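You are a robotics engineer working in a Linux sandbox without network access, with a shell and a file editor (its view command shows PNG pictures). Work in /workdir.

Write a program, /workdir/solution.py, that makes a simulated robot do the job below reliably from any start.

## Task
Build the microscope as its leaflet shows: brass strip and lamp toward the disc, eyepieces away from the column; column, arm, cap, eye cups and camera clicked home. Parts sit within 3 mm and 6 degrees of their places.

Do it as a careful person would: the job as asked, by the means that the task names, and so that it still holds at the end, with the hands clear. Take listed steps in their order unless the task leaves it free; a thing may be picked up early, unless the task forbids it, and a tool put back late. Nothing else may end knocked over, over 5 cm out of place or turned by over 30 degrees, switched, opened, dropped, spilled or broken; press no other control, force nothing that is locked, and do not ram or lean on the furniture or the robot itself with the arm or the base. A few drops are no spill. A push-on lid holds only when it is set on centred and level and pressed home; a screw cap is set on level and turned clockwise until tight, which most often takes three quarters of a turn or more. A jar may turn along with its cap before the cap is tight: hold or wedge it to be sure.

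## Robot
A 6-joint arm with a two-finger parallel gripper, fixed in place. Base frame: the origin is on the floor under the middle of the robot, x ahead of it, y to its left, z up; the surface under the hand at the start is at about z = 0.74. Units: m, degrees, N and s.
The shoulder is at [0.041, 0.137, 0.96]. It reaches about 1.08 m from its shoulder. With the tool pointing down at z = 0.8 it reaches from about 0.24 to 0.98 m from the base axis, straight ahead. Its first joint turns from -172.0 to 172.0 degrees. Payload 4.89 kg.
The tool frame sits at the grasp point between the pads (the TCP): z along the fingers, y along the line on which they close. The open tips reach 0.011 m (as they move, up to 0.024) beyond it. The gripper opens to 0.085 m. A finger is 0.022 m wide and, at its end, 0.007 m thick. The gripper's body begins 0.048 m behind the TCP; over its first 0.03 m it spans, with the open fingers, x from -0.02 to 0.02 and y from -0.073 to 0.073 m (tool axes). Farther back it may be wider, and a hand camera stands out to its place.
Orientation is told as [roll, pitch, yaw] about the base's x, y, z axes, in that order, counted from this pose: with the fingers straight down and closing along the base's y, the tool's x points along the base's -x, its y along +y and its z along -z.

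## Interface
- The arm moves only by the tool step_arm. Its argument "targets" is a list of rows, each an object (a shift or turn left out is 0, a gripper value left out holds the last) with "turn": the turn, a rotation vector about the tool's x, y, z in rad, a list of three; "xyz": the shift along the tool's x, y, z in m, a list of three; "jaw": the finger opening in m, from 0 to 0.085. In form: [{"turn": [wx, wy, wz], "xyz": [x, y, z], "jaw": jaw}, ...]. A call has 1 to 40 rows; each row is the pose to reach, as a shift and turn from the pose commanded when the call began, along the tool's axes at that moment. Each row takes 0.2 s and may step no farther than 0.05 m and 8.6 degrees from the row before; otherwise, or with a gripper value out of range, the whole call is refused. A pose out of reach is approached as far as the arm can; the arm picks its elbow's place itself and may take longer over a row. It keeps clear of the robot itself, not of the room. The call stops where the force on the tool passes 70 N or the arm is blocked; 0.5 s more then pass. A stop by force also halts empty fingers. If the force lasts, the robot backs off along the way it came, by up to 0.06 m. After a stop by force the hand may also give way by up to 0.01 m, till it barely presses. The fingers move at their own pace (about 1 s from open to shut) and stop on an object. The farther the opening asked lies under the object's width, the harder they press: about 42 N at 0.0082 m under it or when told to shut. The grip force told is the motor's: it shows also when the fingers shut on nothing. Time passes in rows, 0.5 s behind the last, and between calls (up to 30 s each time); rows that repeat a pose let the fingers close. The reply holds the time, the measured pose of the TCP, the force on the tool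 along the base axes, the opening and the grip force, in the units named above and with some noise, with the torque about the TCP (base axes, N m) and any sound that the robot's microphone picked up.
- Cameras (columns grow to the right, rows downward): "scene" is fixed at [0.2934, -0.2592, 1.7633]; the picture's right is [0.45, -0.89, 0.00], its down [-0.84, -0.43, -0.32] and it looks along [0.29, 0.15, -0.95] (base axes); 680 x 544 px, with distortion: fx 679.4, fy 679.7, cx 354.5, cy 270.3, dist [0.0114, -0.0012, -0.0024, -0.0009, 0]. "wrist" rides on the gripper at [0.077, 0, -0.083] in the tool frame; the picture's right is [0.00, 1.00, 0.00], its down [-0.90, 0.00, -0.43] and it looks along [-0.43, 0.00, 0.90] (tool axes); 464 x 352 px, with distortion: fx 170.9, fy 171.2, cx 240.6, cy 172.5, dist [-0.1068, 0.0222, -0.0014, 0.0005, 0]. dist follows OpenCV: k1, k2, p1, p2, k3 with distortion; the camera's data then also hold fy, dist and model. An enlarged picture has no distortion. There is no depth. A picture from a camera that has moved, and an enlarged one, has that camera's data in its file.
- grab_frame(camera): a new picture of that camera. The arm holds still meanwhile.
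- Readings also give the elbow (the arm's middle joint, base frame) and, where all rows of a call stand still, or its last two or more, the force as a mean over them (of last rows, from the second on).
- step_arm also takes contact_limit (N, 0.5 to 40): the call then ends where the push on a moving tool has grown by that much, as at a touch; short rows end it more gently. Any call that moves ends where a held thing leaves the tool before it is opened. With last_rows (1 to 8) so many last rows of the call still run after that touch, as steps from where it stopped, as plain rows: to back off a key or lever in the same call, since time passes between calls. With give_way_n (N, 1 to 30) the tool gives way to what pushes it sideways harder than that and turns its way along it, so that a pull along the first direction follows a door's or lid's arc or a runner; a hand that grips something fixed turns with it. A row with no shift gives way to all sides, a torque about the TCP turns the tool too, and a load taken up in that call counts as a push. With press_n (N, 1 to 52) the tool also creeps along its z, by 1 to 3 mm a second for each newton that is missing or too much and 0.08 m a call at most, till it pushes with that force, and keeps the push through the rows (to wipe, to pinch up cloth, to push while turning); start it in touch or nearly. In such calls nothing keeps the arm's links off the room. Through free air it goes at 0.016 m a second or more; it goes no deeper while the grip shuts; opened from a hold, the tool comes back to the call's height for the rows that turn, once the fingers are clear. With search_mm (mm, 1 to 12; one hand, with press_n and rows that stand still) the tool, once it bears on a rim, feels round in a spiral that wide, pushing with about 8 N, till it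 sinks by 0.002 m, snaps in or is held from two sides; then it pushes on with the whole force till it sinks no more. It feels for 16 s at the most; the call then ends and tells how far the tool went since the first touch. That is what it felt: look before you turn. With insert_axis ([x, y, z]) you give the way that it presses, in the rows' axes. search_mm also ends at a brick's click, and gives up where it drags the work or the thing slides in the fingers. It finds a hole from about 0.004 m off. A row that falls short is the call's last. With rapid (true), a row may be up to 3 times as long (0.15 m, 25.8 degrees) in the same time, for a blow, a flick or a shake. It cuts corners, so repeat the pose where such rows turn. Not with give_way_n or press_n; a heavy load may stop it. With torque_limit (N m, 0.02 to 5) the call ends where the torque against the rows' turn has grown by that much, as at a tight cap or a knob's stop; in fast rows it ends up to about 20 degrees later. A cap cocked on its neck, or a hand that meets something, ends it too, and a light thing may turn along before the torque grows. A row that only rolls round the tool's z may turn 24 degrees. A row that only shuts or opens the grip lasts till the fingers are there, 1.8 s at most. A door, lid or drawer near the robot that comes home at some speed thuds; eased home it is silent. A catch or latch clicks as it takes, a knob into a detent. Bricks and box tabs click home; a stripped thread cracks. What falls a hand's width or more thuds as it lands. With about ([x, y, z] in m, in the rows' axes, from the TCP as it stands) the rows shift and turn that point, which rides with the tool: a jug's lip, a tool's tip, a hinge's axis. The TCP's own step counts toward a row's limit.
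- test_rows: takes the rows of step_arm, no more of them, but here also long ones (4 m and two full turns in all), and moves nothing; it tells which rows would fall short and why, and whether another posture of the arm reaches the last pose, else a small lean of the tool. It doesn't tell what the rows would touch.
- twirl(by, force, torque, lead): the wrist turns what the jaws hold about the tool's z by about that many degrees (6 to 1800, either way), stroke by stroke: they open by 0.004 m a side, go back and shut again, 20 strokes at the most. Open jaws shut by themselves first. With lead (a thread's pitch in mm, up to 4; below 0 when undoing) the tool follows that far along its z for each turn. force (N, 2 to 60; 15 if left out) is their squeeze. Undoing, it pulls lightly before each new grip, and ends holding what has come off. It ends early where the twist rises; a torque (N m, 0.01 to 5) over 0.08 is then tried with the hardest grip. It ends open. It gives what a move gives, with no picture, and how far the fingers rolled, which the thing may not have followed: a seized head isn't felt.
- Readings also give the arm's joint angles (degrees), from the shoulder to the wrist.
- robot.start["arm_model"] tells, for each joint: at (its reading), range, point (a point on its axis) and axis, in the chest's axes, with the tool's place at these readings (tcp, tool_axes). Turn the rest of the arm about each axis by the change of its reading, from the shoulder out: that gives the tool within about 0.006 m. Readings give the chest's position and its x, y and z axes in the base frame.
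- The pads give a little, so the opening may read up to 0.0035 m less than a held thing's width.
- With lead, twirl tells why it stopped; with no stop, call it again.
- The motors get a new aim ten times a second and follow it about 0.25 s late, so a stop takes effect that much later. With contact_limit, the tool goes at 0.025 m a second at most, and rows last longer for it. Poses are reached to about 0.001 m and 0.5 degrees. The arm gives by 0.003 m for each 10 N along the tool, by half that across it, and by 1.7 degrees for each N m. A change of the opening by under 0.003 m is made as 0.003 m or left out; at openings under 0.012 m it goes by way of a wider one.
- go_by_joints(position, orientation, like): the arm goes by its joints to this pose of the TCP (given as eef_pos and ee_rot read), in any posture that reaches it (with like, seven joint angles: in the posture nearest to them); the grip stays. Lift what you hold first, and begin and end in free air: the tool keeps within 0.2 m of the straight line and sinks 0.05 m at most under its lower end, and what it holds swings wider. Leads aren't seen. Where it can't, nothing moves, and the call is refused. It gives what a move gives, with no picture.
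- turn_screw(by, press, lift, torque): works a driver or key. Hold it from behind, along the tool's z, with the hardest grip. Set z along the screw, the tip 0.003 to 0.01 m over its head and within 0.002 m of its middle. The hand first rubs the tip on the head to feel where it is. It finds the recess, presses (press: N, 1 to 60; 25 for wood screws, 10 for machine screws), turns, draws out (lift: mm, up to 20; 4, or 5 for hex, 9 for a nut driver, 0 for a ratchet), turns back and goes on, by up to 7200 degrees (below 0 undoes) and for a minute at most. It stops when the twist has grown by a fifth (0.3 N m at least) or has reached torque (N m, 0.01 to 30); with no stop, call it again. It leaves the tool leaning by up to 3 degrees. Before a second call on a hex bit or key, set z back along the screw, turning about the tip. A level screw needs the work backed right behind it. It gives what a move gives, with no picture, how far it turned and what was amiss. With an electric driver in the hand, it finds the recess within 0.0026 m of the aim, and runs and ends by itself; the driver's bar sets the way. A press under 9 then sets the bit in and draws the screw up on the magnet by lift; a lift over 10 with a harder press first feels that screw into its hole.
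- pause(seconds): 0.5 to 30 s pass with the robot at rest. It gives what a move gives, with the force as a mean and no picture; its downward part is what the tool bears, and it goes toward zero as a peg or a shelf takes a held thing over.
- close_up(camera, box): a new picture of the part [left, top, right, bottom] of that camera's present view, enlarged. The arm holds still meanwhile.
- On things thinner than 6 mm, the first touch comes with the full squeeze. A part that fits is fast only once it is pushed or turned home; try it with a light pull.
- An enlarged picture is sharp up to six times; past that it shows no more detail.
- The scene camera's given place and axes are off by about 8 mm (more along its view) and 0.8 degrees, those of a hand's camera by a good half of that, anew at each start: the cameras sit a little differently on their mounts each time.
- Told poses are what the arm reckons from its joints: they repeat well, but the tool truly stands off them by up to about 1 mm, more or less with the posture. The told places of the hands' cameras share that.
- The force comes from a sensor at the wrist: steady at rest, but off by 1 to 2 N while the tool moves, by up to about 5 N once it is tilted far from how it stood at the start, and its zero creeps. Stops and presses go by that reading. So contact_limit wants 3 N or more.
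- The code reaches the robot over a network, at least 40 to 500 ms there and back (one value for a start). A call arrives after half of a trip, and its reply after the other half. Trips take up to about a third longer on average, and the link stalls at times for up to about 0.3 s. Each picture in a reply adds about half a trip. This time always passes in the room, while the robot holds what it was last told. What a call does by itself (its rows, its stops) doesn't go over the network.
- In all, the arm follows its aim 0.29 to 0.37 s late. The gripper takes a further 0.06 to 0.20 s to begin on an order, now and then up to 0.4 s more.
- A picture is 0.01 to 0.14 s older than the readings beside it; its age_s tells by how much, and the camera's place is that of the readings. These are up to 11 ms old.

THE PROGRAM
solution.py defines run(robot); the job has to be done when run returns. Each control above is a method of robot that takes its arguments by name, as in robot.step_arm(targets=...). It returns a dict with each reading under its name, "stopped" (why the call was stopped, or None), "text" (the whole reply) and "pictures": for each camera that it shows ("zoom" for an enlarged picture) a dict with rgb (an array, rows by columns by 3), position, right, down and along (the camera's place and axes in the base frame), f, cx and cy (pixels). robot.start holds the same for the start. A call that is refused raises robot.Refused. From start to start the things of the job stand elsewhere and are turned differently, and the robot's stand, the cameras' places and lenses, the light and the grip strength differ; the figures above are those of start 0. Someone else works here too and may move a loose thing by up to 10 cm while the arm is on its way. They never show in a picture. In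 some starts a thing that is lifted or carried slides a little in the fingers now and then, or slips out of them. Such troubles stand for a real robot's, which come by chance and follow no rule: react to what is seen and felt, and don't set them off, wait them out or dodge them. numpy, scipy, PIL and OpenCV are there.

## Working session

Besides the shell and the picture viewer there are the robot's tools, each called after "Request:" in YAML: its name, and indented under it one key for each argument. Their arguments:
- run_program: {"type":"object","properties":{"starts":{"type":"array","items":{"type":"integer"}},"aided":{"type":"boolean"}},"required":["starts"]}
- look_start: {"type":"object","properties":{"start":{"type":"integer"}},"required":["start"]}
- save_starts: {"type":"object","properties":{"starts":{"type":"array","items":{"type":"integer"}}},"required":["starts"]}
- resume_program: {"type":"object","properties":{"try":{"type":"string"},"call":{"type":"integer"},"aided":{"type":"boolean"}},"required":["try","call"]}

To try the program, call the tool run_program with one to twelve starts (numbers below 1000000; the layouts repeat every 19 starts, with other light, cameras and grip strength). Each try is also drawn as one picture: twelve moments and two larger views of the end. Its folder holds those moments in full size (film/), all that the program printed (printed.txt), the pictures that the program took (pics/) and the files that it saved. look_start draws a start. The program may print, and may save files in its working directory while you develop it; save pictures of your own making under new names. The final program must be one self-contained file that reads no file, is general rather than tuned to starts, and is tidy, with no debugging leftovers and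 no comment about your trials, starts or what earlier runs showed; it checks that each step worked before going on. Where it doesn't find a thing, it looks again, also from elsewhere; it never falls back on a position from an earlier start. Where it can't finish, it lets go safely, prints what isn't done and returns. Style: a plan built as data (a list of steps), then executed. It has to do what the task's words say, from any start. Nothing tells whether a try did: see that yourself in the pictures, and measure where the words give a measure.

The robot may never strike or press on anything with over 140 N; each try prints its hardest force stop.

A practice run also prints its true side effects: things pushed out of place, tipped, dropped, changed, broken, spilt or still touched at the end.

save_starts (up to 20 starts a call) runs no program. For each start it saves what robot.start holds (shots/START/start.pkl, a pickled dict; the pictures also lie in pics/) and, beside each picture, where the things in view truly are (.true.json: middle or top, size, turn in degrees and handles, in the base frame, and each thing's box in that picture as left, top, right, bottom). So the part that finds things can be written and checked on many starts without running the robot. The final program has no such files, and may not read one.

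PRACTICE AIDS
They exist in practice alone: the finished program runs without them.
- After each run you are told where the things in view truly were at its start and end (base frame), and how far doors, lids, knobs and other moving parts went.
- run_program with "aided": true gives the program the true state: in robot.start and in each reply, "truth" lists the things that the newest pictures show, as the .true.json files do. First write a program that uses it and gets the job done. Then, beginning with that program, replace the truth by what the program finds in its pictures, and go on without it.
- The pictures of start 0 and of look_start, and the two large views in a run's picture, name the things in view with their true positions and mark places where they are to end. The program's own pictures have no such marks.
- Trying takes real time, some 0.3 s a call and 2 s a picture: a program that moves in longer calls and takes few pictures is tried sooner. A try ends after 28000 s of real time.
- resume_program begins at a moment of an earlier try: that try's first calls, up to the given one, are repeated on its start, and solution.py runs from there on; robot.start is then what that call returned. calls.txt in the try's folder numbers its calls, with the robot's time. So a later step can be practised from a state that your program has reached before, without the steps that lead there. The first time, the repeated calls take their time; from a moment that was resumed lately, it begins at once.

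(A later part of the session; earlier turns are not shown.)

```bash
cd /workdir && cat src/58_scene.py src/55_search.py
```

```text
# ---------------------------------------------------------------------------
# What stands on the table
# ---------------------------------------------------------------------------

LOOSE_KINDS = (HEAD, ARM, COLUMN, ZOOM, CAMERA, DISC, SLEEVE, EYEPIECE, EYEPIECE, CUP, CUP, CAP, LAMP, ADAPTER)
CLUTTER_HEIGHT = 80
SEARCH_STAGES = (("expected", 0.44), ("standing", 0.6), ("tipped", 0.53), ("again", 0.45), ("again", 0.36))


@dataclass(eq=False)
class Thing:
    """A part: its pose when last seen (None: unknown); once built in, its due pose on the foot and what bears it."""
    kind: Kind
    place: np.ndarray = None
    home: np.ndarray = None
    base: "Thing" = None
    doubtful: bool = False

    def stands_on(self, other):
        return self is other or (self.base is not None and self.base.stands_on(other))

    @property
    def shape(self):
        return self.kind.shape

    @property
    def middle(self):
        return apply(self.place, self.shape.middle)


def grid(half_x, half_y, step):
    return np.mgrid[-half_x:half_x:step, -half_y:half_y:step, 0:1].transpose(1, 2, 3, 0)[:, :, 0]


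def find_board(views):
    """The board's rough pose from its colour, with its y away from the robot; None if it isn't seen."""
    step, best = 0.006, (0.35, None)
    window = (round(0.3 / step), round(0.76 / step))
    for yaw in range(-180, 0, 2):
        points = apply(shift(0.6, 0, BOARD_TOP) @ turn(Z, yaw), grid(0.8, 0.6, step))
        votes = np.zeros((2, *points.shape[:2]), np.float32)
        for view in views:
            pixels = view.pixels(points)
            seen = view.read(view.known, pixels)
            votes += seen * greenish(view.read(view.rgb, pixels)), seen
        share = cv2.blur(votes[0] / np.maximum(votes[1], 1), window, borderType=cv2.BORDER_CONSTANT)
        if share.max() > best[0]:
            best = share.max(), pose(points.reshape(-1, 3)[share.argmax()] - (BOARD_TOP - TABLE) * Z) @ turn(Z, yaw)
    return best[1]


def turns_of(kind, rests):
    """The turns in which to search for a kind."""
    step = np.clip(np.degrees(0.005 / kind.shape.radius), 7.5, 15)
    turns = []
    for rest in rests:
        sides = kind.sides if abs(rest[2, 2]) > 0.99 else 1
        angles = np.linspace(0, 360 / sides, round(360 / sides / step), endpoint=False) if sides else [0]
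        turns += [turn(Z, angle) @ rest for angle in angles]
    return turns


class Scene:
    """The poses of the parts and of everything that the hand has to keep clear of."""

    def __init__(self):
        self.board = None
        self.foot = Thing(FOOT, home=pose())
        self.things = [self.foot, *(Thing(kind) for kind in LOOSE_KINDS)]
        self.leaflet = []
        self.clutter = []
        self.firm_clutter = []
        self.mirages = []

    def solids(self, *but):
        """The (shape, pose) of the things that may hide others."""
        parts = [(t.shape, t.place) for t in self.things if t.place is not None and t not in but]
        return [(BOARD, self.board), *self.leaflet, *parts]

    def floor(self, points):
        """The height of what lies under the points."""
        on_board = (np.abs(apply(inverse(self.board), points)[..., :2]) < (0.38, 0.15)).all(-1)
        height = np.where(on_board, BOARD_TOP, TABLE)
        if self.foot.place is not None:
            on_foot = (np.abs(apply(inverse(self.foot.place), points)[..., :2]) < (0.085, 0.11)).all(-1)
            height = np.where(on_foot, BOARD_TOP + 0.0163, height)
        return height

    def near_board(self, point):
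        return (np.abs(apply(inverse(self.board), point)[:2] - (0, 0.035)) < (0.48, 0.205)).all()

    def spots(self, step, half_x=0.52, half_y=0.27):
        points = apply(self.board, grid(half_x, half_y, step).reshape(-1, 3))
        for _, place in self.leaflet:
            local = apply(inverse(place), points)
            points = points[(np.abs(local[:, 0]) > 0.212) | (local[:, 1] < 0.005)]
        return np.c_[points[:, :2], self.floor(points)]

    def free_spots(self, thing, count=2):
        """The places on the board that lie farthest from all other things."""
        spots = self.spots(0.01, 0.37 - thing.shape.radius, 0.14 - thing.shape.radius)
        points = np.c_[spots[:, :2], np.full(len(spots), BOARD_TOP + 0.012)]
        solids = [(HOLDERS, self.board), *self.solids(thing)[1:], *self.clutter]
        room = np.min([shape.clearance(apply(inverse(place), points)) for shape, place in solids], axis=0)
        merit, found = np.minimum(room, 0.11) - 0.05 * np.linalg.norm(spots[:, :2] - (0.55, 0), axis=1), []
        for _ in range(count):
            found.append(spots[merit.argmax()])
            merit[np.linalg.norm(spots - found[-1], axis=1) < 0.08] = -np.inf
        return found

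    def carry_along(self, thing, place):
        """Gives a built-in thing a new pose, and moves all that it bears along with it."""
        change = place @ inverse(thing.place)
        for other in self.things:
            if other.stands_on(thing):
                other.place = change @ other.place

    def gap_under(self, shape, place):
        """How far a shape floats over the floor; below 0 where it is sunk into it."""
        points = apply(place, shape.skin)
        return (points[:, 2] - self.floor(points)).min()

    def flattened(self, kind, place):
        """The pose, set flat on the floor, upright or upside down; None where it is far from either."""
        if abs(place[2, 2]) < 0.975:
            return None
        middle = apply(place, kind.shape.middle)
        turned = swing(place[:3, 2], np.sign(place[2, 2]) * Z) @ place[:3, :3]
        return pose((*middle[:2], self.floor(middle) + kind.shape.middle[2]), turned) @ pose(-kind.shape.middle)

    def rate(self, thing, place, evidence):
        """How likely a pose is: it has to suit the views, rest on the floor and keep out of other things."""
        shape = thing.shape
        loose = [(t.shape, t.place) for t in self.things if t is not thing and t.place is not None and t.home is None]
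        taken = [(HOLDERS, self.board), *loose, *((BEHIND_LEAFLET, where) for _, where in self.leaflet)]
        core = apply(place, shape.middle + 0.5 * (shape.surface(20) - shape.middle))
        if any((other.clearance(apply(inverse(where), core)) < 0.002).mean() > 0.4 for other, where in taken):
            return 0.0
        middle = apply(place, shape.middle)
        doubts = (0.1 * ramp(abs(self.gap_under(shape, place)), 1.5 * MM, 8 * MM), 0.05 * (thing.kind.canonical(place)[2, 2] < 0.9999),
                  0.1 * ramp(BOARD.clearance(apply(inverse(self.board), [middle]))[0], 0.06, 0.15),
                  0.12 * any(box.clearance(apply(inverse(where), [middle]))[0] < 0 for box, where in self.clutter),
                  0.15 * any(kind is thing.kind and np.linalg.norm(middle - at) < 0.012 for kind, at in self.mirages))
        return likeness(shape, place, evidence, self.solids(thing)) - sum(doubts)

    def candidates(self, thing, guesses, evidence):
        """(quality, pose) for each guess after fitting it freely and as standing flat, the best first."""
        views, others, rated = [e.view for e in evidence], self.solids(thing), []
        for guess in guesses:
            free = fit(thing.shape, guess, spread(4, 3, 8, 8), views, others, (3, 2, 1.2, 0.6, 0), count=140)
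            flat = self.flattened(thing.kind, guess)
            flat = self.flattened(thing.kind, free) if flat is None else flat
            places = [free] if flat is None else [free, fit(
                thing.shape, flat, spread(4, 0.2, 0.03, 8), views, others, (2.5, 1.2, 0.6, 0), count=140)]
            rated.append(best_of((self.rate(thing, p, evidence), p) for p in places))
        return sorted(rated, key=lambda pair: -pair[0])

    def find(self, things, views, hints):
        """Searches the views for the things: where they are expected, then standing, then tipped over."""
        evidence = [Evidence(view, 3) for view in views]
        parts = [(t.shape, t.place) for t in self.things if t.place is not None and t is not self.foot]
        for e in evidence:
            e.blank([(HOLDERS, self.board), (SOCKETS, self.foot.place), *parts])
        guesses = {thing: list(hints.get(thing, ())) for thing in things}
        for stage, least in SEARCH_STAGES:
            for thing in (t for t in things if t.place is None):
                rests = {"standing": [pose()], "tipped": thing.kind.rests}.get(stage)
                if rests:
                    spots = self.spots(0.006 if thing.shape.radius > 0.05 else 0.004)
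                    guesses[thing] += search(thing.shape, evidence, spots, turns_of(thing.kind, rests), 5)
                rated = self.candidates(thing, guesses[thing], evidence)
                if rated:
                    others = [rated[0][1] @ other for other in thing.kind.lookalikes()]
                    rated = sorted(rated + self.candidates(thing, others, evidence), key=lambda pair: -pair[0])
                guesses[thing] = [place for _, place in rated[:4]]
                if rated: log('   find', thing.kind.name, stage, np.array([q for q, _ in rated[:3]]), apply(rated[0][1], thing.shape.middle) * 1000)  #DEV
                if rated and rated[0][0] > least:
                    thing.doubtful = stage == "again"
                    thing.place = thing.kind.canonical(rated[0][1])
                    for e in evidence:
                        e.blank([(thing.shape, thing.place)])

    def find_foot(self, views, calibrate):
        """The foot's pose, found with or without a first calibration of the camera; None if it isn't seen."""
        evidence = [Evidence(view, 8) for view in views]
        spots = self.spots(0.008, 0.42, 0.2)
        spots[:, 2] = BOARD_TOP
        camera, mount, rated = views[0].source, views[0].source.mount, []
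        for guess in search(FOOT.shape, evidence, spots, [turn(Z, a) for a in range(0, 360, 6)], 4):
            for flip in (0, 180):
                place = fit(FOOT.shape, guess @ turn(Z, flip), spread(10, 0.5, 0.1, 5), views,
                            blurs=(10, 6, 4, 2, 1, 0), calibrate=calibrate)
                rated.append((support(FOOT.shape, place, views), place, camera.mount))
                camera.mount = mount
        quality, place, mount = best_of(rated)
        log('   foot', np.sort([r[0] for r in rated])[::-1])  #DEV
        if quality > (0.55 if calibrate else 0.4):
            camera.mount = mount
            return place
        return None

    def fit_board(self, views):
        others = [(FOOT.shape, self.foot.place)]
        places = [fit(BOARD, self.board @ turn(Z, flip), spread(15, 0.2, 0.02, 3), views, others,
                      (15, 8, 4, 2, 1, 0), count=600) for flip in (0, 180)]
        self.board = max(places, key=lambda place: support(BOARD, place, views, others))

    def find_leaflet(self, view, views):
        """Finds the leaflet in a view of the whole of it; tells whether it is there."""
        spots = apply(self.board @ shift(y=0.33), grid(0.35, 0.14, 0.007).reshape(-1, 3))
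        turns = [turn(Z, heading(self.board) + angle) for angle in range(-40, 41, 2)]
        others, rated = self.solids(), []
        for guess in search(LEAFLET, [Evidence(view, 4)], spots, turns, 5):
            place = fit(LEAFLET, guess, spread(8, 0.5, 0.3, 3), [view, *views], others, (6, 4, 2, 1, 0), count=400)
            rated.append((support(LEAFLET, place, [view], others, 1.0), place))
        quality, place = best_of(rated)
        log('   leaflet', np.array([q for q, _ in rated]), place[:3, 3] * 1000, round(heading(place), 1))  #DEV
        if quality > 0.45:
            self.leaflet = [(LEAFLET, place)]
        return quality > 0.45

    def find_clutter(self, views):
        """Boxes round whatever lies beside the board and is no part: coloured cloth and dark, firm things."""
        step = 0.004
        points = apply(self.board @ shift(z=0.015), grid(0.64, 0.4, step))
        votes = np.zeros((3, *points.shape[:2]))
        for view in views:
            light, red, blue = colours(view)
            known = [*self.solids(), *view.hand]
            free = (view.known > 0) & (cv2.dilate(silhouette(view, known).astype(np.uint8), np.ones((9, 9))) == 0)
            coloured = (red > 0.6) | (blue - red > 0.2)
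            odd = coloured | ((light < -0.25) & (blue - red > -0.28))
            votes += [view.read(mask, view.pixels(points)) for mask in (odd & free, free, coloured & free)]
        taken = (votes[0] > 0.7 * votes[1]) & (apply(inverse(self.board), points)[..., 1] > -0.17)
        taken = cv2.morphologyEx(taken.astype(np.uint8), cv2.MORPH_OPEN, np.ones((4, 4)))
        count, labels = cv2.connectedComponents(taken)
        self.clutter, self.firm_clutter = [], []
        for label in range(1, count):
            if (labels == label).sum() * step ** 2 > 0.06 ** 2:
                centre, size, angle = cv2.minAreaRect((points[labels == label][:, :2] / MM).astype(np.float32))
                box = block(size[0] / 2, size[1] / 2, min(size) / 5, 0, CLUTTER_HEIGHT, DARK)
                self.clutter.append((Shape(box), pose((*np.multiply(centre, MM), TABLE)) @ turn(Z, angle)))
                if votes[2][labels == label].sum() < 0.6 * votes[0][labels == label].sum():
                    self.firm_clutter.append(self.clutter[-1])


# ---------------------------------------------------------------------------
# Searching pictures for a shape
# ---------------------------------------------------------------------------

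DIRECTIONS = 8


def ramp(values, low, high):
    return np.clip((values - low) / (high - low), 0, 1)


def greenish(rgb):
    return (rgb[..., 1] > 1.13 * rgb[..., 0] + 2) & (rgb[..., 1] > 0.98 * rgb[..., 2]) & (rgb[..., 1] < 1.35 * rgb[..., 2])


def colours(view):
    """(lightness, redness, blueness) of each pixel, as logarithms relative to the board's green."""
    rgb = cv2.GaussianBlur(view.rgb, (0, 0), 0.8)
    board = greenish(rgb) & (view.known > 0)
    if board.mean() > 0.03:
        view.source.green = np.median(rgb[board], axis=0)
    ratio = np.log((rgb + 4) / (view.source.green + 4))
    return ratio.mean(2), ratio[..., 0] - ratio[..., 1], ratio[..., 2] - ratio[..., 1]


def tone_maps(view):
    """How well each pixel suits each tone."""
    light, red, blue = colours(view)
    grey = ramp(red, 0.05, 0.15) * ramp(red, 0.55, 0.4)
    dark = ramp(light, 0.15, -0.05) * ramp(blue - red, 0.6, 0.4) * ramp(red, 0.6, 0.45)
    maps = {WHITE: grey * ramp(light, -0.6, -0.1) * (0.5 + 0.5 * ramp(blue - red, -0.36, -0.27)),
            DARK: dark * np.maximum(np.maximum(grey, ramp(light, -0.7, -1.1)), ramp(blue, 0.1, 0.2)),
            BLUE: ramp(blue - red, 0.3, 0.7),
            METAL: 0.85 * ramp(red, 0.55, 0.4) * ramp(blue - red, 0.6, 0.4),
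            GLASS: 0.5 + 0.5 * ramp(blue - red, -0.1, 0.1) * ramp(blue, 0.1, 0.2),
            BRASS: ramp(blue, -0.05, -0.2) * ramp(light, 0.4, 0.0),
            GREEN: ramp(red, 0.17, 0.08) * ramp(blue, 0.2, 0.1)}
    return [maps[tone] for tone in sorted(maps)]


def edge_maps(view, reach):
    """For each direction, how near each pixel is to a clear edge that runs that way."""
    dx, dy = (cv2.Sobel(view.smooth, cv2.CV_32F, *order) / 8 for order in ((1, 0), (0, 1)))
    across = np.arctan2(2 * (dx * dy).mean(2), (dx * dx - dy * dy).mean(2)) / 2
    square = (dx * dx + dy * dy).mean(2)
    clarity = square / (square + view.grain ** 2) * view.known
    disc = cv2.getStructuringElement(cv2.MORPH_ELLIPSE, (2 * int(reach * 0.7) + 1,) * 2)
    suits = (clarity * np.sin(across - k * np.pi / DIRECTIONS) ** 16 for k in range(DIRECTIONS))
    return [cv2.GaussianBlur(cv2.dilate(suit.astype(np.float32), disc), (0, 0), reach / 2) for suit in suits]


def silhouette(view, things):
    mask = np.zeros(view.known.shape, np.uint8)
    for shape, place in things:
        points = apply(place, shape.points)
        front = (apply(inverse(view.camera), points)[:, 2] > 0.01)[shape.quads].all(1)
        front &= shape.facing(apply(inverse(place), view.eye)) > 0
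        for quad in np.round(view.pixels(points)[shape.quads[front]]).astype(np.int32):
            cv2.fillConvexPoly(mask, quad, 1)
    return mask > 0


@functools.lru_cache(None)
def aspect(shape, direction):
    """Edge points with their directions, and surface points with their tones, as seen from a direction."""
    eye = shape.middle + 0.4 * unit(direction)
    _, points, directions = shape.outline(eye, 56)
    faces, patches = shape.patches(eye, 28)
    return points, directions, patches, shape.tones[faces]


class Evidence:
    """A view's edge and tone maps, stacked into one picture, with the known things blanked."""

    def __init__(self, view, reach):
        self.view, self.tones = view, np.array(tone_maps(view), np.float32)
        self.maps = np.concatenate([edge_maps(view, reach), self.tones])
        self.blank(view.hand)

    def blank(self, things):
        self.maps[:, silhouette(self.view, things) | (self.view.known == 0)] = 0.35

    def scores(self, shape, rotation, middles):
        """How well the shape, turned so, suits each of some neighbouring places; NaN out of the picture."""
        view, camera, centre = self.view, self.view.camera, middles.mean(0)
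        pixels = view.pixels(middles)
        inside = ((pixels > 10) & (pixels < view.size - 10)).all(1)
        out = np.full(len(middles), np.nan)
        if not inside.any():
            return out
        direction = tuple(np.round(4 * unit(view.eye - centre) @ rotation))
        points, directions, patches, tones = aspect(shape, direction)
        offsets = (np.r_[points, patches] - shape.middle) @ rotation.T
        along = offsets[:len(points)] + centre
        along = view.pixels(along + 1e-4 * directions @ rotation.T) - view.pixels(along)
        layers = np.r_[np.round(np.arctan2(along[:, 1], along[:, 0]) * DIRECTIONS / np.pi) % DIRECTIONS, DIRECTIONS + tones]
        local, offsets = apply(inverse(camera), middles[inside]).astype(np.float32), (offsets @ camera[:3, :3]).astype(np.float32)
        scale = np.float32(view.f) / (local[:, 2:] + offsets[:, 2])
        columns = (local[:, :1] + offsets[:, 0]) * scale + np.float32(view.centre[0])
        rows = np.clip((local[:, 1:2] + offsets[:, 1]) * scale + np.float32(view.centre[1]), 0, int(view.size[1]) - 1)
        values = cv2.remap(self.maps.reshape(-1, view.size[0]), columns, rows + (layers * view.size[1]).astype(np.float32),
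                           cv2.INTER_NEAREST, borderMode=cv2.BORDER_REPLICATE)
        out[inside] = values[:, :len(points)].mean(1) * values[:, len(points):].mean(1)
        return out


def search(shape, evidence, spots, turns, keep):
    """The likeliest poses of a shape that rests, in one of the turns, on one of the spots."""
    keys = np.floor(spots[:, :2] / 0.12) @ (1000, 1)
    cells = [np.flatnonzero(keys == key) for key in np.unique(keys)]
    table = np.zeros((len(turns), len(spots)))
    heights = [-((shape.points - shape.middle) @ turned[2, :3]).min() for turned in turns]
    for row, turned, height in zip(table, turns, heights):
        for cell in cells:
            scores = np.array([e.scores(shape, turned[:3, :3], spots[cell] + height * Z) for e in evidence])
            row[cell] = np.nansum(scores, 0) / (np.isfinite(scores).sum(0) + 0.3)
    found = []
    for _ in range(keep):
        k, spot = np.unravel_index(table.argmax(), table.shape)
        if table[k, spot] <= 0:
            break
        found.append(pose(spots[spot] + heights[k] * Z) @ turns[k] @ pose(-shape.middle))
        near = np.linalg.norm(spots - spots[spot], axis=1) < 0.6 * shape.radius
        alike = np.array([np.trace(turned[:3, :3].T @ turns[k][:3, :3]) > 2.4 for turned in turns])
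        table[np.ix_(alike, near)] = 0
        table[:, near] *= 0.85
    return found


def likeness(shape, place, evidence, others):
    """How well edges and tones bear out a pose, from 0 to 1."""
    tones = []
    for e in evidence:
        faces, points = shape.patches(apply(inverse(place), e.view.eye), 60)
        seen = ~e.view.hidden(apply(place, points), others)
        column, row = np.round(e.view.pixels(apply(place, points[seen]))).astype(int).T
        tones += list(e.tones[shape.tones[faces[seen]], row, column])
    return support(shape, place, [e.view for e in evidence], others) * sum(tones) / (len(tones) + 3)
```

```bash
cd /workdir && cat src/05_dev.py src/20_parts.py src/30_robot.py
```

```text
import numpy as np, cv2, time as _time, pickle as _pickle  #DEV
np.set_printoptions(precision=2, suppress=True, linewidth=200)  #DEV
_DEV = {'n': 0, 't': 0.0, 'views': None}  #DEV
_LOG = open("log.txt", "w") if __name__ != "__main__" else None  #DEV
def log(*a): print(f"[{_DEV['t']:6.1f}]", *a, flush=True, file=_LOG)  #DEV
def show(a, b, shape=None, axes=None):  #DEV
    m = np.zeros(3) if shape is None else shape.middle; R = np.eye(3) if axes is None else axes[:3, :3]  #DEV
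    return f"{(apply(b, m) - apply(a, m)) @ R * 1000}{np.degrees(vector_of(b @ inverse(a))) @ R}".replace('  ', ' ')  #DEV
def snap(tag, view, items):  #DEV
    im = (255 * (np.clip(view.rgb, 0, 255) / 255.) ** .75).astype(np.uint8); _DEV['n'] += 1  #DEV
    for i, (S, T) in enumerate(items):  #DEV
        if not view.may_show(apply(T, S.middle), S.radius): continue  #DEV
        P = apply(T, S.outline(apply(inverse(T), view.eye), 300, lambda p: view.shows(apply(T, p)))[1])  #DEV
        u = np.round(view.pixels(P[~view.hidden(P, items[:i] + items[i + 1:])])).astype(int)  #DEV
        im[u[:, 1], u[:, 0]] = [(255, 0, 0), (255, 255, 0), (0, 255, 255), (255, 0, 255)][i % 4]  #DEV
    name = f"v{_DEV['n']:03d}_{tag.replace(' ', '_')}"; cv2.imwrite(name + '.png', im[..., ::-1])  #DEV
    names = {v.shape if isinstance(v, Kind) else v: k for k, v in globals().items() if isinstance(v, (Kind, Shape))}  #DEV
    with open('views.pkl', 'ab') as f: _pickle.dump((name, np.clip(view.rgb + .5, 0, 255).astype(np.uint8), view.known, view.f, view.centre, view.tool, view.jaw, view.source.mount, [(names.get(S), T) for S, T in items]), f)  #DEV


# ---------------------------------------------------------------------------
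# The kit (mm; each part's z is its axis, with the origin at its underside)
# ---------------------------------------------------------------------------

def at(x=0.0, y=0.0, z=0.0):
    return shift(x * MM, y * MM, z * MM)


def tube(outer, inner, low, high, tone, place=None):
    return lathe((inner, low, tone), (outer, low, tone), (outer, high, tone), (inner, high, tone),
                 (inner, low, tone), place=place)


@dataclass(frozen=True)
class Site:
    """Where the pads may take a part: the point between them, the width there, the angle of the
    closing line from the part's x, how far the tips reach past the point, a cost, and the line's slope."""
    point: tuple
    width: float
    across: float = 0.0
    bite: float = 9.0
    cost: float = 0.0
    slope: float = 0.0


@dataclass(eq=False)
class Kind:
    """A kind of thing. `sides` is its symmetry about z (0: round); `rests` are the turns in which
    it can lie besides standing; `alike` things look the same upside down, and `reversible` ones also fit so;
    `telltale` is a point that has to be in sight for its pose in the fingers to be known."""
    name: str
    shape: Shape
    sides: int = 1
    sites: tuple = ()
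    rests: tuple = ()
    alike: bool = False
    reversible: bool = False
    telltale: tuple = None

    def flip(self, axis=X):
        """The pose of the part turned over about its middle."""
        return pose(self.shape.middle) @ turn(axis, 180) @ pose(-self.shape.middle)

    def lookalikes(self):
        """The other poses of the part that a rough search may take for this one."""
        spins = [turn(Z, angle) for angle in ((0, 90, 180, 270) if self.sides == 1 else (0,))]
        return [] if self.alike else spins[1:] + [spin @ self.flip() for spin in spins]

    def twins(self):
        """The poses of the part that fit its seat as well as this one."""
        count = self.sides or 24
        spins = [turn(Z, 360 * k / count) for k in range(count)]
        return spins + [spin @ self.flip() for spin in spins if self.reversible]

    def canonical(self, place):
        """Of the poses that fit alike, the one that points up; for a tilted round part, with its x level."""
        if self.reversible and place[2, 2] < 0:
            place = place @ self.flip()
        if self.sides == 0 and abs(place[2, 2]) < 0.9999:
            level = unit(np.cross(Z, place[:3, 2]))
            place = pose(place[:3, 3], np.c_[level, np.cross(place[:3, 2], level), place[:3, 2]])
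        return place


def all_round(sides, *sites):
    """The sites, repeated for each closing line of a square or round part."""
    angles = (0, 90) if sides else range(0, 180, 15)
    return tuple(Site(tuple(apply(turn(Z, a), s.point)), s.width, a, s.bite, s.cost) for s in sites for a in angles)


def end_to_end(length, *bites):
    """Sites for taking a lying part by its end faces."""
    return tuple(Site((0, 0, length / 2), length, 0, bite, 1.0, 90) for bite in bites)


ON_SIDE, UPSIDE_DOWN = turn(X, 90), turn(X, 180)
EYE_TUBES = [at(x, -24.9, 72.8) @ turn(X, 30) for x in (-31, 31)]

SOCKETS = Shape(block(22.9, 22.9, 4.9, 14, 49.6, WHITE, hole=(10.25, 16), place=at(0, 75.1)),
                block(12.8, 12.8, 2.5, 15, 29.9, DARK, hole=(7.35, 16), place=at(64, -20)))
FOOT = Kind("foot", Shape(
    block(85, 110, 19.8, 0, 16.3, WHITE, bevel=2.4), tube(33, 30.6, 16, 18.4, METAL, place=at(0, -20)), *SOCKETS.lofts))
DISC = Kind("stage disc", Shape(lathe((0, 0, DARK), (28.8, 0, DARK), (28.8, 10.8, DARK), (0, 10.8, DARK))),
            0, all_round(0, Site((0, 0, 7.5), 58, bite=3.0)), (ON_SIDE,), alike=True, reversible=True)
LAMP = Kind("lamp", Shape(
    block(6.85, 6.85, 0.3, 0, 52, DARK),
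    lathe((0, -13.9, METAL), (8.5, -13.9, METAL), (8.5, 7, METAL), (12, 14.1, METAL), (12, 18.2, METAL),
          (0, 18.2, METAL), place=at(0, 0, 55.8) @ turn(Y, -120))),
    1, (Site((6, 0, 58), 18, 90, 7.0), *(Site((-2, 0, 54.8), 32, 0, bite, 0.5, 30) for bite in (4.0, 7.0)),
        *(Site((0, 0, z), 14, across, bite, 0.2) for z in (8, 24, 30, 36) for across in (0, 90) for bite in (4.0, 8.0))),
    (turn(X, 90) @ turn(Z, -9), turn(X, -90) @ turn(Z, 9), turn(Y, 80), turn(Y, -75)), telltale=(0, 0, 0))
COLUMN = Kind("column", Shape(
    block(9.9, 9.9, 0.5, 0, 190, METAL), block(5, 0.1, 0, 39, 177.6, BRASS, place=at(0, -9.9))),
    1, all_round(4, Site((0, 0, 172), 20, bite=12.0),
                 *(Site((0, 0, z), 20, bite=bite, cost=1.5 - z / 150) for z in range(15, 180, 23) for bite in (0, 7))),
    tuple(ON_SIDE @ turn(Z, a) for a in (0, 90, 180, 270)))
SLEEVE = Kind("sleeve", Shape(block(16.95, 16.95, 2.8, 0, 45, DARK, hole=(10.45, 0))),
              4, all_round(4, *(Site((0, y, z), 34, cost=abs(y) / 40) for y in (0, -7, 7) for z in (33, 12)))
              + end_to_end(45, 0, 8), (ON_SIDE,), alike=True, reversible=True)
ARM = Kind("focus arm", Shape(
    block(21.95, 21.95, 4.6, 0, 42, WHITE, hole=(10.3, 0)),
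    block(16.95, 23, 2.8, 2, 32.2, WHITE, place=at(0, -43.9)),
    tube(32.3, 24.35, 0, 24.2, WHITE, place=at(0, -95)),
    *(lathe((5.7, 17, DARK), (5.7, 24.9, DARK), (14.7, 24.9, DARK), (14.7, 38.3, DARK), (0, 38.3, DARK),
            place=at(0, -41, 18.2) @ turn(Y, a)) for a in (90, -90))),
    1, (*(Site((0, y, z), 44, cost=abs(y) / 40) for y in (0, -8, 8) for z in (30, 12)),
        Site((0, -41, 18), 77, cost=2.0), Site((0, 0, 21), 42, 0, 0, 3.0, 90), Site((0, -95, 12), 24, 0, -20, 3.0, 90),
        *(Site((0, -95, 14), 64.6, across, cost=3.0) for across in (-30, 0, 30))),
    (turn(X, 170), turn(Y, 90), turn(Y, -90)))
CAP = Kind("column cap", Shape(
    block(13.9, 13.9, 2.7, -7.6, 0, DARK, hole=(10.3, -7.6), place=UPSIDE_DOWN),
    block(13.9, 13.9, 2.7, 7.6, 15.9, DARK, bevel=1.8)),
    4, all_round(4, Site((0, 0, 9), 28, bite=5.5)) + end_to_end(16, 0, 8), (UPSIDE_DOWN, ON_SIDE))
ZOOM = Kind("zoom body", Shape(lathe(
    (0, 0, DARK), (21.3, 0, DARK), (21.3, 11, DARK), (24, 11, WHITE), (24, 41.8, WHITE), (27.7, 41.8, DARK),
    (27.7, 53.7, WHITE), (27.7, 69.9, WHITE), (17.5, 69.9, WHITE), (16.35, 68.6, WHITE), (16.35, 53.7, GLASS),
    (0, 53.7, GLASS))),
    0, all_round(0, Site((0, 0, 58), 55.4, bite=10.0), Site((0, 0, 62), 55.4, bite=6.0, cost=0.3),
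                 Site((0, 0, 24), 48, bite=6.0, cost=2.0)) + end_to_end(70, 0, 8),
    (turn(X, 83), turn(X, 50), UPSIDE_DOWN))
HEAD = Kind("binocular head", Shape(
    lathe((0, 0, METAL), (16, 0, METAL), (16, 14, METAL)),
    block(48, 27.9, 11.5, 14, 47.1, WHITE, bevel=3.6),
    tube(14.45, 12.65, 47, 62.5, DARK, place=at(0, 12.1)),
    *(tube(14.45, 12.65, -38, 0, DARK, place=mouth) for mouth in EYE_TUBES)),
    1, (Site((0, 0, 38), 56, 90, 8.0), Site((0, 0, 41), 56, 90, 6.0, 0.3), Site((0, 12, 57), 29, 0, 6.0, 2.0),
        Site((0, 12, 57), 29, 90, 6.0, 2.0), Site((0, 0, 7), 32, 0, 6.0, 3.0),
        *(Site((x, -20, 64.3), 29, 0, bite, 2.5) for x in (-31, 31) for bite in (5.0, 9.0)),
        *(Site((x, 0, z), 56, 90, 8.0, 2.5) for x in (-36, 36) for z in (25, 32))),
    (*(turn(X, a) for a in (-53, 53, -90, 79, -156, 150)), *(turn(Y, a) for a in (24, -24, 90, -90))))
EYEPIECE = Kind("eyepiece", Shape(lathe(
    (0, 0, METAL), (11.45, 0, METAL), (11.45, 19.9, DARK), (15.07, 19.9, DARK), (15.07, 30.5, WHITE),
    (15.07, 32.75, DARK), (15.07, 36.85, DARK), (13.06, 37.95, DARK), (13.06, 42, DARK), (9, 42, GLASS), (0, 42, GLASS))),
    0, all_round(0, Site((0, 0, 28), 30, bite=5.0), Site((0, 0, 31), 30, bite=3.0, cost=0.5),
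                 Site((0, 0, 8), 23, bite=5.0, cost=2.0)) + end_to_end(42, 0, 6),
    (ON_SIDE, turn(X, 80), UPSIDE_DOWN))
CUP = Kind("eye cup", Shape(lathe((13.9, 0, DARK), (16.55, 0, DARK), (16.55, 14, DARK), (13.4, 14, DARK), (13.9, 0, DARK))),
           0, all_round(0, Site((0, 0, 8), 33, bite=5.0)) + end_to_end(14, -8, 4), (ON_SIDE, UPSIDE_DOWN), alike=True)
ADAPTER = Kind("camera adapter", Shape(lathe(
    (0, 0, METAL), (10.9, 0, METAL), (10.9, 13.9, METAL), (14.6, 13.9, METAL), (14.6, 35.9, METAL),
    (12.05, 35.9, METAL), (12.05, 39.8, METAL), (11.1, 40.9, METAL), (8, 40.9, GLASS), (0, 40.9, GLASS))),
    0, all_round(0, Site((0, 0, 28), 29.2), Site((0, 0, 30), 29.2, bite=4.0, cost=0.5)) + end_to_end(41, 0, 6), (ON_SIDE, UPSIDE_DOWN))
CAMERA = Kind("camera", Shape(
    tube(16.1, 12.4, 0, 6, DARK), block(19.85, 19.85, 5.4, 6, 39.9, BLUE, bevel=1.0),
    lathe((12, 39.9, DARK), (12, 40.1, DARK), (0, 40.1, DARK))),
    4, all_round(4, Site((0, 0, 28), 40), Site((0, 0, 23), 40, bite=-8.0, cost=1.0)) + end_to_end(40, 0, 8), (ON_SIDE, UPSIDE_DOWN))

HOLDERS = Shape(block(21.9, 21.9, 3.1, 8, 33.4, DARK, hole=(10.5, 8), place=at(-270, 95)),
                block(17.9, 17.9, 3, 8, 19.4, DARK, hole=(7.5, 8), place=at(-340, 85)))
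BOARD = Shape(block(380, 150, 12, 0, 8, GREEN), *HOLDERS.lofts)
COLUMN_HOLDER = at(-270, 95, 8)
LEAFLET = Shape(block(212, 1.5, 0, 0, 307, WHITE, place=turn(X, -30)))
BEHIND_LEAFLET = Shape(block(212, 104, 0, -100, 307, WHITE, place=turn(X, -30) @ at(y=100)))
TABLE, BOARD_TOP = 0.740, 0.748


# ---------------------------------------------------------------------------
# The robot: hand, kinematics and motion
# ---------------------------------------------------------------------------

OPEN = 0.085
TOOL_DOWN = np.diag([-1.0, 1.0, -1.0, 1.0])
EYE = (0.077, 0, -0.083)
ROW_LIMIT = 40


def knuckle_of(jaw):
    """The joint of a finger with its link, as tool (y, z) in mm."""
    y = jaw / MM / 2 + 8
    return np.array([y, -79 + np.sqrt(60 ** 2 - (y - 13.2) ** 2)])


def tip_of(jaw):
    """How far the finger tips reach beyond the TCP."""
    return (knuckle_of(jaw)[1] + 43) * MM


def link(a, b, radius, half_x):
    """A bar with round ends between two points of the tool's y-z plane."""
    along = np.r_[0, unit(np.subtract(b, a))]
    place = pose(np.r_[0, np.add(a, b) / 2] * MM, np.c_[along, np.cross(X, along), X])
    return block(np.linalg.norm(np.subtract(b, a)) / 2 + radius, radius, radius, -half_x, half_x, DARK, place=place)


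@functools.lru_cache(None)
def fingers_shape(jaw_mm):
    half, tip, knuckle = jaw_mm / 2, tip_of(jaw_mm * MM) / MM, knuckle_of(jaw_mm * MM)
    lean = np.arctan2(knuckle[0] - 13.2, knuckle[1] + 79)
    crank = (30.6, -85.5) + 31.7 * np.array([np.cos(0.555 - lean), np.sin(0.555 - lean)])
    heel = knuckle + (18, -7)
    finger = [block(11, 3.5, 0, tip - 37.5, tip, DARK, place=at(0, half + 3.5)),
              block(7.5, 3.8, 0, tip - 43, tip - 6, DARK, place=at(0, half + 10.8)),
              link((13.2, -79), knuckle, 6.5, 17.5), link(knuckle, heel, 7, 13.5), link(heel, crank, 7, 13.5)]
    mirrored = [Loft(loft.rings, turn(Z, 180) @ loft.place) for loft in finger]
    palm = Loft([(0, 0, 0, -104, DARK), (19.5, 42, 3, -104, DARK), (19.5, 42, 3, -82, DARK),
                 (15, 17, 3, -48, DARK), (0, 0, 0, -48, DARK)])
    return Shape(*finger, *mirrored, palm)


HAND_BODY = Shape(
    lathe((0, -200, DARK), (39, -200, DARK), (39, -102, DARK), (0, -102, DARK)),
    block(11, 19, 0, -126, -84, DARK, place=at(-46)),
    block(14, 14, 0, -28, 1, DARK, place=at(77, 0, -83) @ turn(Y, -25.5)),
    block(22, 7, 0, -7, 7, DARK, place=at(54, 0, -116) @ turn(Y, -20)))
PAD_POINTS = 96


@functools.lru_cache(None)
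def hand_points(jaw_mm):
    """Points all over the hand, in the tool frame, those of the pads first."""
    shape, tip = fingers_shape(jaw_mm), tip_of(jaw_mm * MM)
    pads = [(x * MM, side * (jaw_mm / 2 + y) * MM, tip - z * MM) for side in (1, -1) for y in (0, 7)
            for x in (-11, -4, 4, 11) for z in (0, 6, 12, 19, 28, 37)]
    links = np.r_[shape.surface(800), HAND_BODY.surface(500)]
    return np.r_[pads, links[links[:, 2] < tip - 12 * MM]]


class Kinematics:
    """Closed-form joints of the arm, in the posture (elbow up, wrist unflipped) in which it starts."""

    def __init__(self, start):
        model = start["arm_model"]
        points, axes = np.array(model["point"]), np.array(model["axis"])
        side = axes[1]
        self.base = points[0] + start["chest position"]
        self.offset = (points[6] - points[0]) @ side
        flat = points - np.outer(points @ side, side)
        self.upper, self.fore = np.linalg.norm(flat[3] - flat[1]), np.linalg.norm(flat[4] - flat[3])
        centre = points[5] + axes[5] * ((points[6] - points[5]) @ axes[5])
        self.wrist, self.tool = np.linalg.norm(centre - points[5]), np.linalg.norm(model["tcp"] - centre)
        self.ranges = np.array(model["range"])[[0, 1, 3, 4, 5, 6]]

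    def _wrist_frame(self, position, pointing):
        centre = position - self.tool * pointing - self.base
        turned = np.arctan2(centre[1], centre[0]) - np.arcsin(min(1.0, self.offset / np.hypot(*centre[:2])))
        out, side = np.array([np.cos(turned), np.sin(turned), 0]), np.array([-np.sin(turned), np.cos(turned), 0])
        pitch = np.arctan2(-pointing @ out, -pointing[2])
        return centre, turned, out, side, pitch, np.cos(pitch) * out - np.sin(pitch) * Z

    def roll(self, tool):
        link_axis = self._wrist_frame(tool[:3, 3], tool[:3, 2])[-1]
        return np.degrees(np.arctan2(tool[:3, 0] @ np.cross(link_axis, tool[:3, 2]), -tool[:3, 0] @ link_axis))

    def with_roll(self, position, pointing, roll):
        x = -self._wrist_frame(position, pointing)[-1]
        return pose(position, np.c_[x, np.cross(pointing, x), pointing]) @ turn(Z, roll)

    def solve(self, tool):
        """(degrees left to the nearest limit, balls (x, y, z, radius) that cover wrist and forearm)."""
        centre, turned, out, side, pitch, link_axis = self._wrist_frame(tool[:3, 3], tool[:3, 2])
        joint = centre - self.wrist * link_axis
        ahead, up = joint @ out, joint[2]
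        cosine = (ahead ** 2 + up ** 2 - self.upper ** 2 - self.fore ** 2) / (2 * self.upper * self.fore)
        elbow = np.arccos(np.clip(cosine, -1, 1))
        shoulder = np.arctan2(ahead, up) - np.arctan2(self.fore * np.sin(elbow), self.upper + self.fore * np.cos(elbow))
        sideways = np.degrees(np.arcsin(np.clip(-tool[:3, 2] @ side, -1, 1)))
        joints = np.r_[np.degrees([turned, shoulder, elbow, shoulder + elbow - pitch]), 90 + sideways, self.roll(tool)]
        room = min((joints - self.ranges[:, 0]).min(), (self.ranges[:, 1] - joints).min(),
                   joints[2] - 14, 72 - abs(sideways), 215 - joints[3])
        bend = self.upper * (np.sin(shoulder) * out + np.cos(shoulder) * Z)
        end = joint - self.offset * side
        balls = [(centre, 0.06), (centre + 0.03 * link_axis, 0.05), (joint, 0.06), (joint - 0.05 * link_axis, 0.05),
                 (end, 0.06), ((end + joint) / 2, 0.05), *((end + (bend - end) * k / 5, 0.055) for k in range(1, 5))]
        return room, np.array([np.r_[self.base + point, radius] for point, radius in balls])

    def between(self, a, b, step=0.02, degrees=6.0):
        """Poses from a to b, straight in place and even in the last joint; a itself is left out."""
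        first, last = self.roll(a), self.roll(b)
        lean = vector_of(swing(a[:3, 2], b[:3, 2]))

        def pose_at(s):
            return self.with_roll(a[:3, 3] + s * (b[:3, 3] - a[:3, 3]), rotation_of(s * lean) @ a[:3, 2],
                                  first + s * (last - first))
        probes = [pose_at(s) for s in np.linspace(0, 1, 7)]
        fastest = 6 * max(np.degrees(np.linalg.norm(vector_of(inverse(p) @ q))) for p, q in zip(probes, probes[1:]))
        count = int(np.ceil(max(np.linalg.norm(b[:3, 3] - a[:3, 3]) / step, fastest / degrees, 1)))
        return [pose_at(k / count) for k in range(1, count + 1)]


def straight(a, b, step=0.02, degrees=6.0):
    """Poses from a to b by the shortest shift and turn; a itself is left out."""
    change = twist(inverse(a) @ b)
    count = int(np.ceil(max(np.linalg.norm(change[:3]) / step, np.degrees(np.linalg.norm(change[3:])) / degrees, 1)))
    return [nudged(a, change * k / count) for k in range(1, count + 1)]


class Arm:
    """Moves the tool through poses of the base frame. Rows count from the pose last commanded,
    which is reckoned along in `aim`."""

    def __init__(self, robot):
        self.robot = robot
        self.kinematics = Kinematics(robot.start)
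        self.reading = robot.start
        self.aim = self.tool
        self.clicks = 0

    @property
    def tool(self):
        turned = Rotation.from_euler("xyz", self.reading["ee_rot"], degrees=True).as_matrix()
        return pose(self.reading["eef_pos"], turned) @ TOOL_DOWN

    @property
    def jaw(self):
        return float(np.clip(self.reading["width"], 0, OPEN))

    @property
    def force(self):
        return np.array(self.reading["force"])

    @property
    def lost_hold(self):
        return "left the tool" in str(self.reading["stopped"]) or self.reading["finger_force"] < 2

    def _note(self, reading):
        self.reading = reading
        heard = reading["text"].partition("heard")[2]
        self.clicks += "snap" in heard or "click" in heard
        _DEV['t'] = reading['time']  #DEV
        extra = [l for l in reading['text'].split('\n') if l.split(':')[0] not in ('time', 'eef_pos', 'ee_rot', 'force', 'mean force', 'wrist_torque', 'width', 'finger_force', 'joint angles', 'elbow', 'chest position', 'chest axes') and 'joints allow' not in l and 'as much as was asked' not in l and l.strip()]  #DEV
        if extra: log('      >>', ' / '.join(extra)[:300], self.force)  #DEV

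    def follow(self, poses, jaw=None, **options):
        """Runs the poses as rows; tells whether they all ran."""
        for first in range(0, len(poses), ROW_LIMIT):
            part = poses[first:first + ROW_LIMIT]
            changes = [twist(inverse(self.aim) @ p) for p in part]
            rows = [{"xyz": c[:3].tolist(), "turn": c[3:].tolist(), **({} if jaw is None else {"jaw": float(jaw)})}
                    for c in changes]
            self._note(self.robot.step_arm(targets=rows, **options))
            if self.reading["stopped"] or "press_n" in options:
                self.aim = self.tool
                return not self.reading["stopped"]
            self.aim = part[-1]
        return True

    def slide(self, target, step=0.02, **options):
        return self.follow(straight(self.aim, target, step) + [target], **options)

    def advance(self, offset, step=0.02, **options):
        return self.slide(moved(self.aim, offset), step, **options)

    def sync(self, along=(0, 0, 0)):
        """Takes the measured pose for the aim, but for the little that it lags along the last move."""
        tool, along = self.tool, np.asarray(along, float)
        self.aim = moved(tool, along * np.clip((self.aim - tool)[:3, 3] @ along, -0.7 * MM, 0.7 * MM))

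    def press(self, direction, force, rows=8, **options):
        axis = (direction @ self.aim[:3, :3]).tolist()
        return self.follow([self.aim] * rows, press_n=force, insert_axis=axis, **options)

    def ease(self, direction):
        """Backs off till the tool hardly pushes along the direction."""
        for _ in range(4):
            push = -self.force @ direction
            if push > 5:
                self.follow([moved(self.aim, -direction * max(push * 0.25, 1.5) * MM)] * 4)

    def set_jaw(self, jaw):
        self.follow([self.aim] * 3, jaw)
```

```bash
cd /workdir && sed -n 296,320p src/70_job.py; cat dev/sub.py dev/stress.py dev/plan.py dev/mc.py; cat tmp/g3.py
```

```text
            self.lift()
            if direct:
                return
            self.set_down(choice.goal)
        raise Misplaced(f"no grasp on the {step.kind.name} suits its seat")

    def sight(self, thing, views, leeway):
        """Adds a view of a thing from close by and corrects its pose, which may be off by `leeway`."""
        before = thing.middle
        views.append(self.look(apply(thing.place, thing.shape.points)))
        usual = spread(1.5, 0.4, 0.2, 2) if thing.place[2, 2] > 0.99995 else spread(1.2, 0.8, 2, 2)
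        quality, place = refit(thing.shape, thing.place, views, self.scene.solids(thing), usual, spread(5, 1.5, 3, 10))
        snap('sight ' + thing.kind.name, views[-1], [(thing.shape, place)])  #DEV
        if quality < 0.48:
            self.scene.mirages.append((thing.kind, before))
            raise Misplaced(f"the {thing.kind.name} is no longer where it was")
        thing.place = place
        if np.linalg.norm(thing.middle - before) > leeway:
            raise Mishap(f"the {thing.kind.name} has shifted")

    def take(self, thing, grasp):
        arm, name, views = self.arm, thing.kind.name, []
        self.failed_picks.append(thing.place @ grasp.tool)
        self.travel(backed(thing.place @ grasp.tool, HOVER), grasp.opening)
        self.sight(thing, views, 6 * MM)
def sub(p,*pairs):
    p='/workdir/src/'+p;s=open(p).read()
    for a,b in zip(pairs[::2],pairs[1::2]):
        assert a in s,(p,a)
        s=s.replace(a,b)
    open(p,'w').write(s)
def cut(p,a,b,new):
    p='/workdir/src/'+p;s=open(p).read();i=s.index(a);j=len(s) if b is None else s.index(b,i)
    open(p,'w').write(s[:i]+new+s[j:])


# practice harness: lets go of parts on the way
_travel, _explore = Job.travel, Job.explore
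_S = {'dropped': set(), 'rng': None}
def _explore2(self):
    _S['rng'] = np.random.default_rng(int(self.arm.robot.start['pictures']['wrist']['rgb'].sum()) % 100000)
    _explore(self)
def _travel2(self, target, jaw=None):
    if self.held and id(self.held) not in _S['dropped']:
        _S['dropped'].add(id(self.held))
        if _S['rng'].random() < 0.55:
            arm = self.arm
            way = find_way(arm.kinematics, Obstacles(self.scene.solids() + self.scene.clutter), arm.aim, target, self.moving_points(jaw))
            k = max(1, int(len(way) * _S['rng'].uniform(0.15, 0.9)))
            arm.follow(way[:k])
            w = self.grasp.width
            log('DROP', self.held.kind.name, k, len(way), self.held_middle * 1000)
            arm.set_jaw(min(w + 0.012, OPEN))
            self.check_hold()
    _travel(self, target, jaw)
Job.travel, Job.explore = _travel2, _explore2
"""offline planning helpers"""
exec(open('/workdir/dev/v.py').read())
exec(open('/workdir/src/70_job.py').read())
def scene_of(run,upto=None):
    s=int(run.split('start')[1]);sv=loadv(run,'survey');it=[v for v in sv if int(v.tag[1:4])<14][-1].items;sc=Scene();d=dict(it)
    sc.board=d['BOARD'];sc.leaflet=[(LEAFLET,d['LEAFLET'])] if 'LEAFLET' in d else []
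    for n,T in it:
        for t in sc.things:
            if n and t.place is None and t.kind is globals()[n]: t.place=T;break
    sv=sv[:4]
    for v in sv: v.source=sv[0].source
    sc.find_clutter(sv)
    job=Job.__new__(Job);job.scene=sc;job.built={'foot':sc.foot};job.held=None;job.failed_picks=[];job.clicks_before=0
    job.arm=Cam();job.arm.kinematics=Kinematics(pickle.load(open(f'/workdir/shots/{s%19}/start.pkl','rb')))
    for st in PLAN:
        if st.name==upto: break
        if isinstance(st,Step) and upto: t=job.loose(st)[0];t.place=job.seat(st);job.note_built(st,t)
    return job
"""Monte Carlo of fallen poses: is there a grasp?"""
import sys,time
exec(open('/workdir/dev/plan.py').read())
RUNS=['015_start1','015_start5','015_start6','015_start7','015_start9','015_start12','015_start13','015_start14','017_start19','017_start21','020_start22','020_start23','020_start27','020_start29','020_start30','020_start34','020_start35','020_start36','020_start37']
def fallen(job,st,rng):
    sc=job.scene;t=job.loose(st)[0];k=t.kind;p0=t.middle;p1=apply(job.seat(st),k.shape.middle)
    obs=[(HOLDERS,sc.board),*sc.solids(t)[1:],*sc.clutter]
    rests=[pose(),*k.rests] if k is not COLUMN else list(k.rests)
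    if k is HEAD: rests=rests+[pose()]*3
    if k is ARM: rests=rests[:2]
    def at_(xy,R):
        P=pose((*xy,0))@R@pose(-k.shape.middle);pts=apply(P,k.shape.skin)
        return moved(P,(sc.floor(pts)-pts[:,2]).max()*Z)
    def free(P):
        pts=apply(P,k.shape.skin)
        return min(s.clearance(apply(inverse(w),pts)).min() for s,w in obs)>-0.0002
    for _ in range(200):
        R=turn(Z,rng.uniform(0,360))@rests[rng.integers(len(rests))]
        xy=(p0+(p1-p0)*rng.uniform(0,1)**2)[:2]+rng.normal(0,.02,2)
        if not free(at_(xy,R)): continue
        d=unit(rng.normal(size=2));n=int(rng.exponential(0.12 if k.sides==0 else 0.04)/0.002)
        z=at_(xy,R)[2,3]
        for _ in range(min(n,150)):
            Q=at_(xy+0.002*d,R)
            if not free(Q) or Q[2,3]>z+0.003: break
            xy=xy+0.002*d;z=Q[2,3]
        P=at_(xy,R);loc=apply(inverse(sc.board),apply(P,k.shape.middle))
        if loc[1]<-0.2: continue
        if abs(sc.floor(apply(P,k.shape.middle))-apply(P,k.shape.skin)[:,2].min())>0.002: continue
        t.place=k.canonical(P);return t
def cases(seed,n):
    rng=np.random.default_rng(seed);steps=[s for s in PLAN if isinstance(s,Step)]
    import copy
    for run in RUNS:
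        base=scene_of(run);orig=[(t,t.place) for t in base.scene.things]
        if any(p is None for _,p in orig): continue
        for _ in range(n):
            for t,p in orig: t.place=p;t.home=pose() if t.kind is FOOT else None;t.base=None
            base.built={'foot':base.scene.foot};st=steps[rng.integers(len(steps))]
            for s in steps:
                if s is st: break
                t=base.loose(s)[0];t.place=base.seat(s);base.note_built(s,t)
            t=fallen(base,st,rng)
            if t: yield run,base,st,t
def nearest(job,t):
    sc=job.scene;pts=apply(t.place,t.shape.skin)
    items=[('holders',HOLDERS,sc.board)]+[('leaflet',*l) for l in sc.leaflet]+[('clutter',*c) for c in sc.clutter]+[(o.kind.name,o.shape,o.place) for o in sc.things if o is not t and o.place is not None]
    r=sorted((round(s.clearance(apply(inverse(w),pts)).min()*1000),n) for n,s,w in items)
    return [f'{n}:{d}' for d,n in r[:3] if d<45]
if __name__=='__main__':
    tot=bad=0
    for run,job,st,t in cases(int(sys.argv[1]),int(sys.argv[2])):
        p=job.planner(t);ok=any(p.pick_cost(g)<np.inf for g in p.grasps());tot+=1
        if not ok:
            fix=[];t0=time.time();p=job.planner(t,False)
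            if any(p.pick_cost(g)<np.inf for g in p.grasps()): fix=['soft']
            else:
                r=job.planner(t).stroke() or job.planner(t,False).stroke()
                if r:
                    keep=t.place;t.place=moved(keep,(r[1]-r[0])[:3,3]*.95);fix=['push',np.round((r[1]-r[0])[:2,3]*1000),round(angle_between(r[0][:3,2],-Z)),round(job.planner(t,False).cheapest().cost,1)];t.place=keep
            fix.append(f'{time.time()-t0:.0f}s')
        if not ok: bad+=1;print(fix,run,st.name,'tilt',round(angle_between(t.place[:3,2],Z)),np.round(apply(inverse(job.scene.board),t.middle)*1000),nearest(job,t),flush=True)
    print(bad,'of',tot)
exec(open('/workdir/dev/det.py').read().split("if __name__")[0])
run='020_start35';sv=loadv(run,'v012','v013','v014','v015');it=sv[0].items
for v in sv: v.source=sv[0].source
sc=Scene();d=dict(it);sc.board=d['BOARD'];sc.leaflet=[(LEAFLET,d['LEAFLET'])]
for n,T in it:
    for t in sc.things:
        if n and t.place is None and t.kind is globals()[n]: t.place=T;break
log=print
sc.find([t for t in sc.things if t.place is None],sv,{})
```

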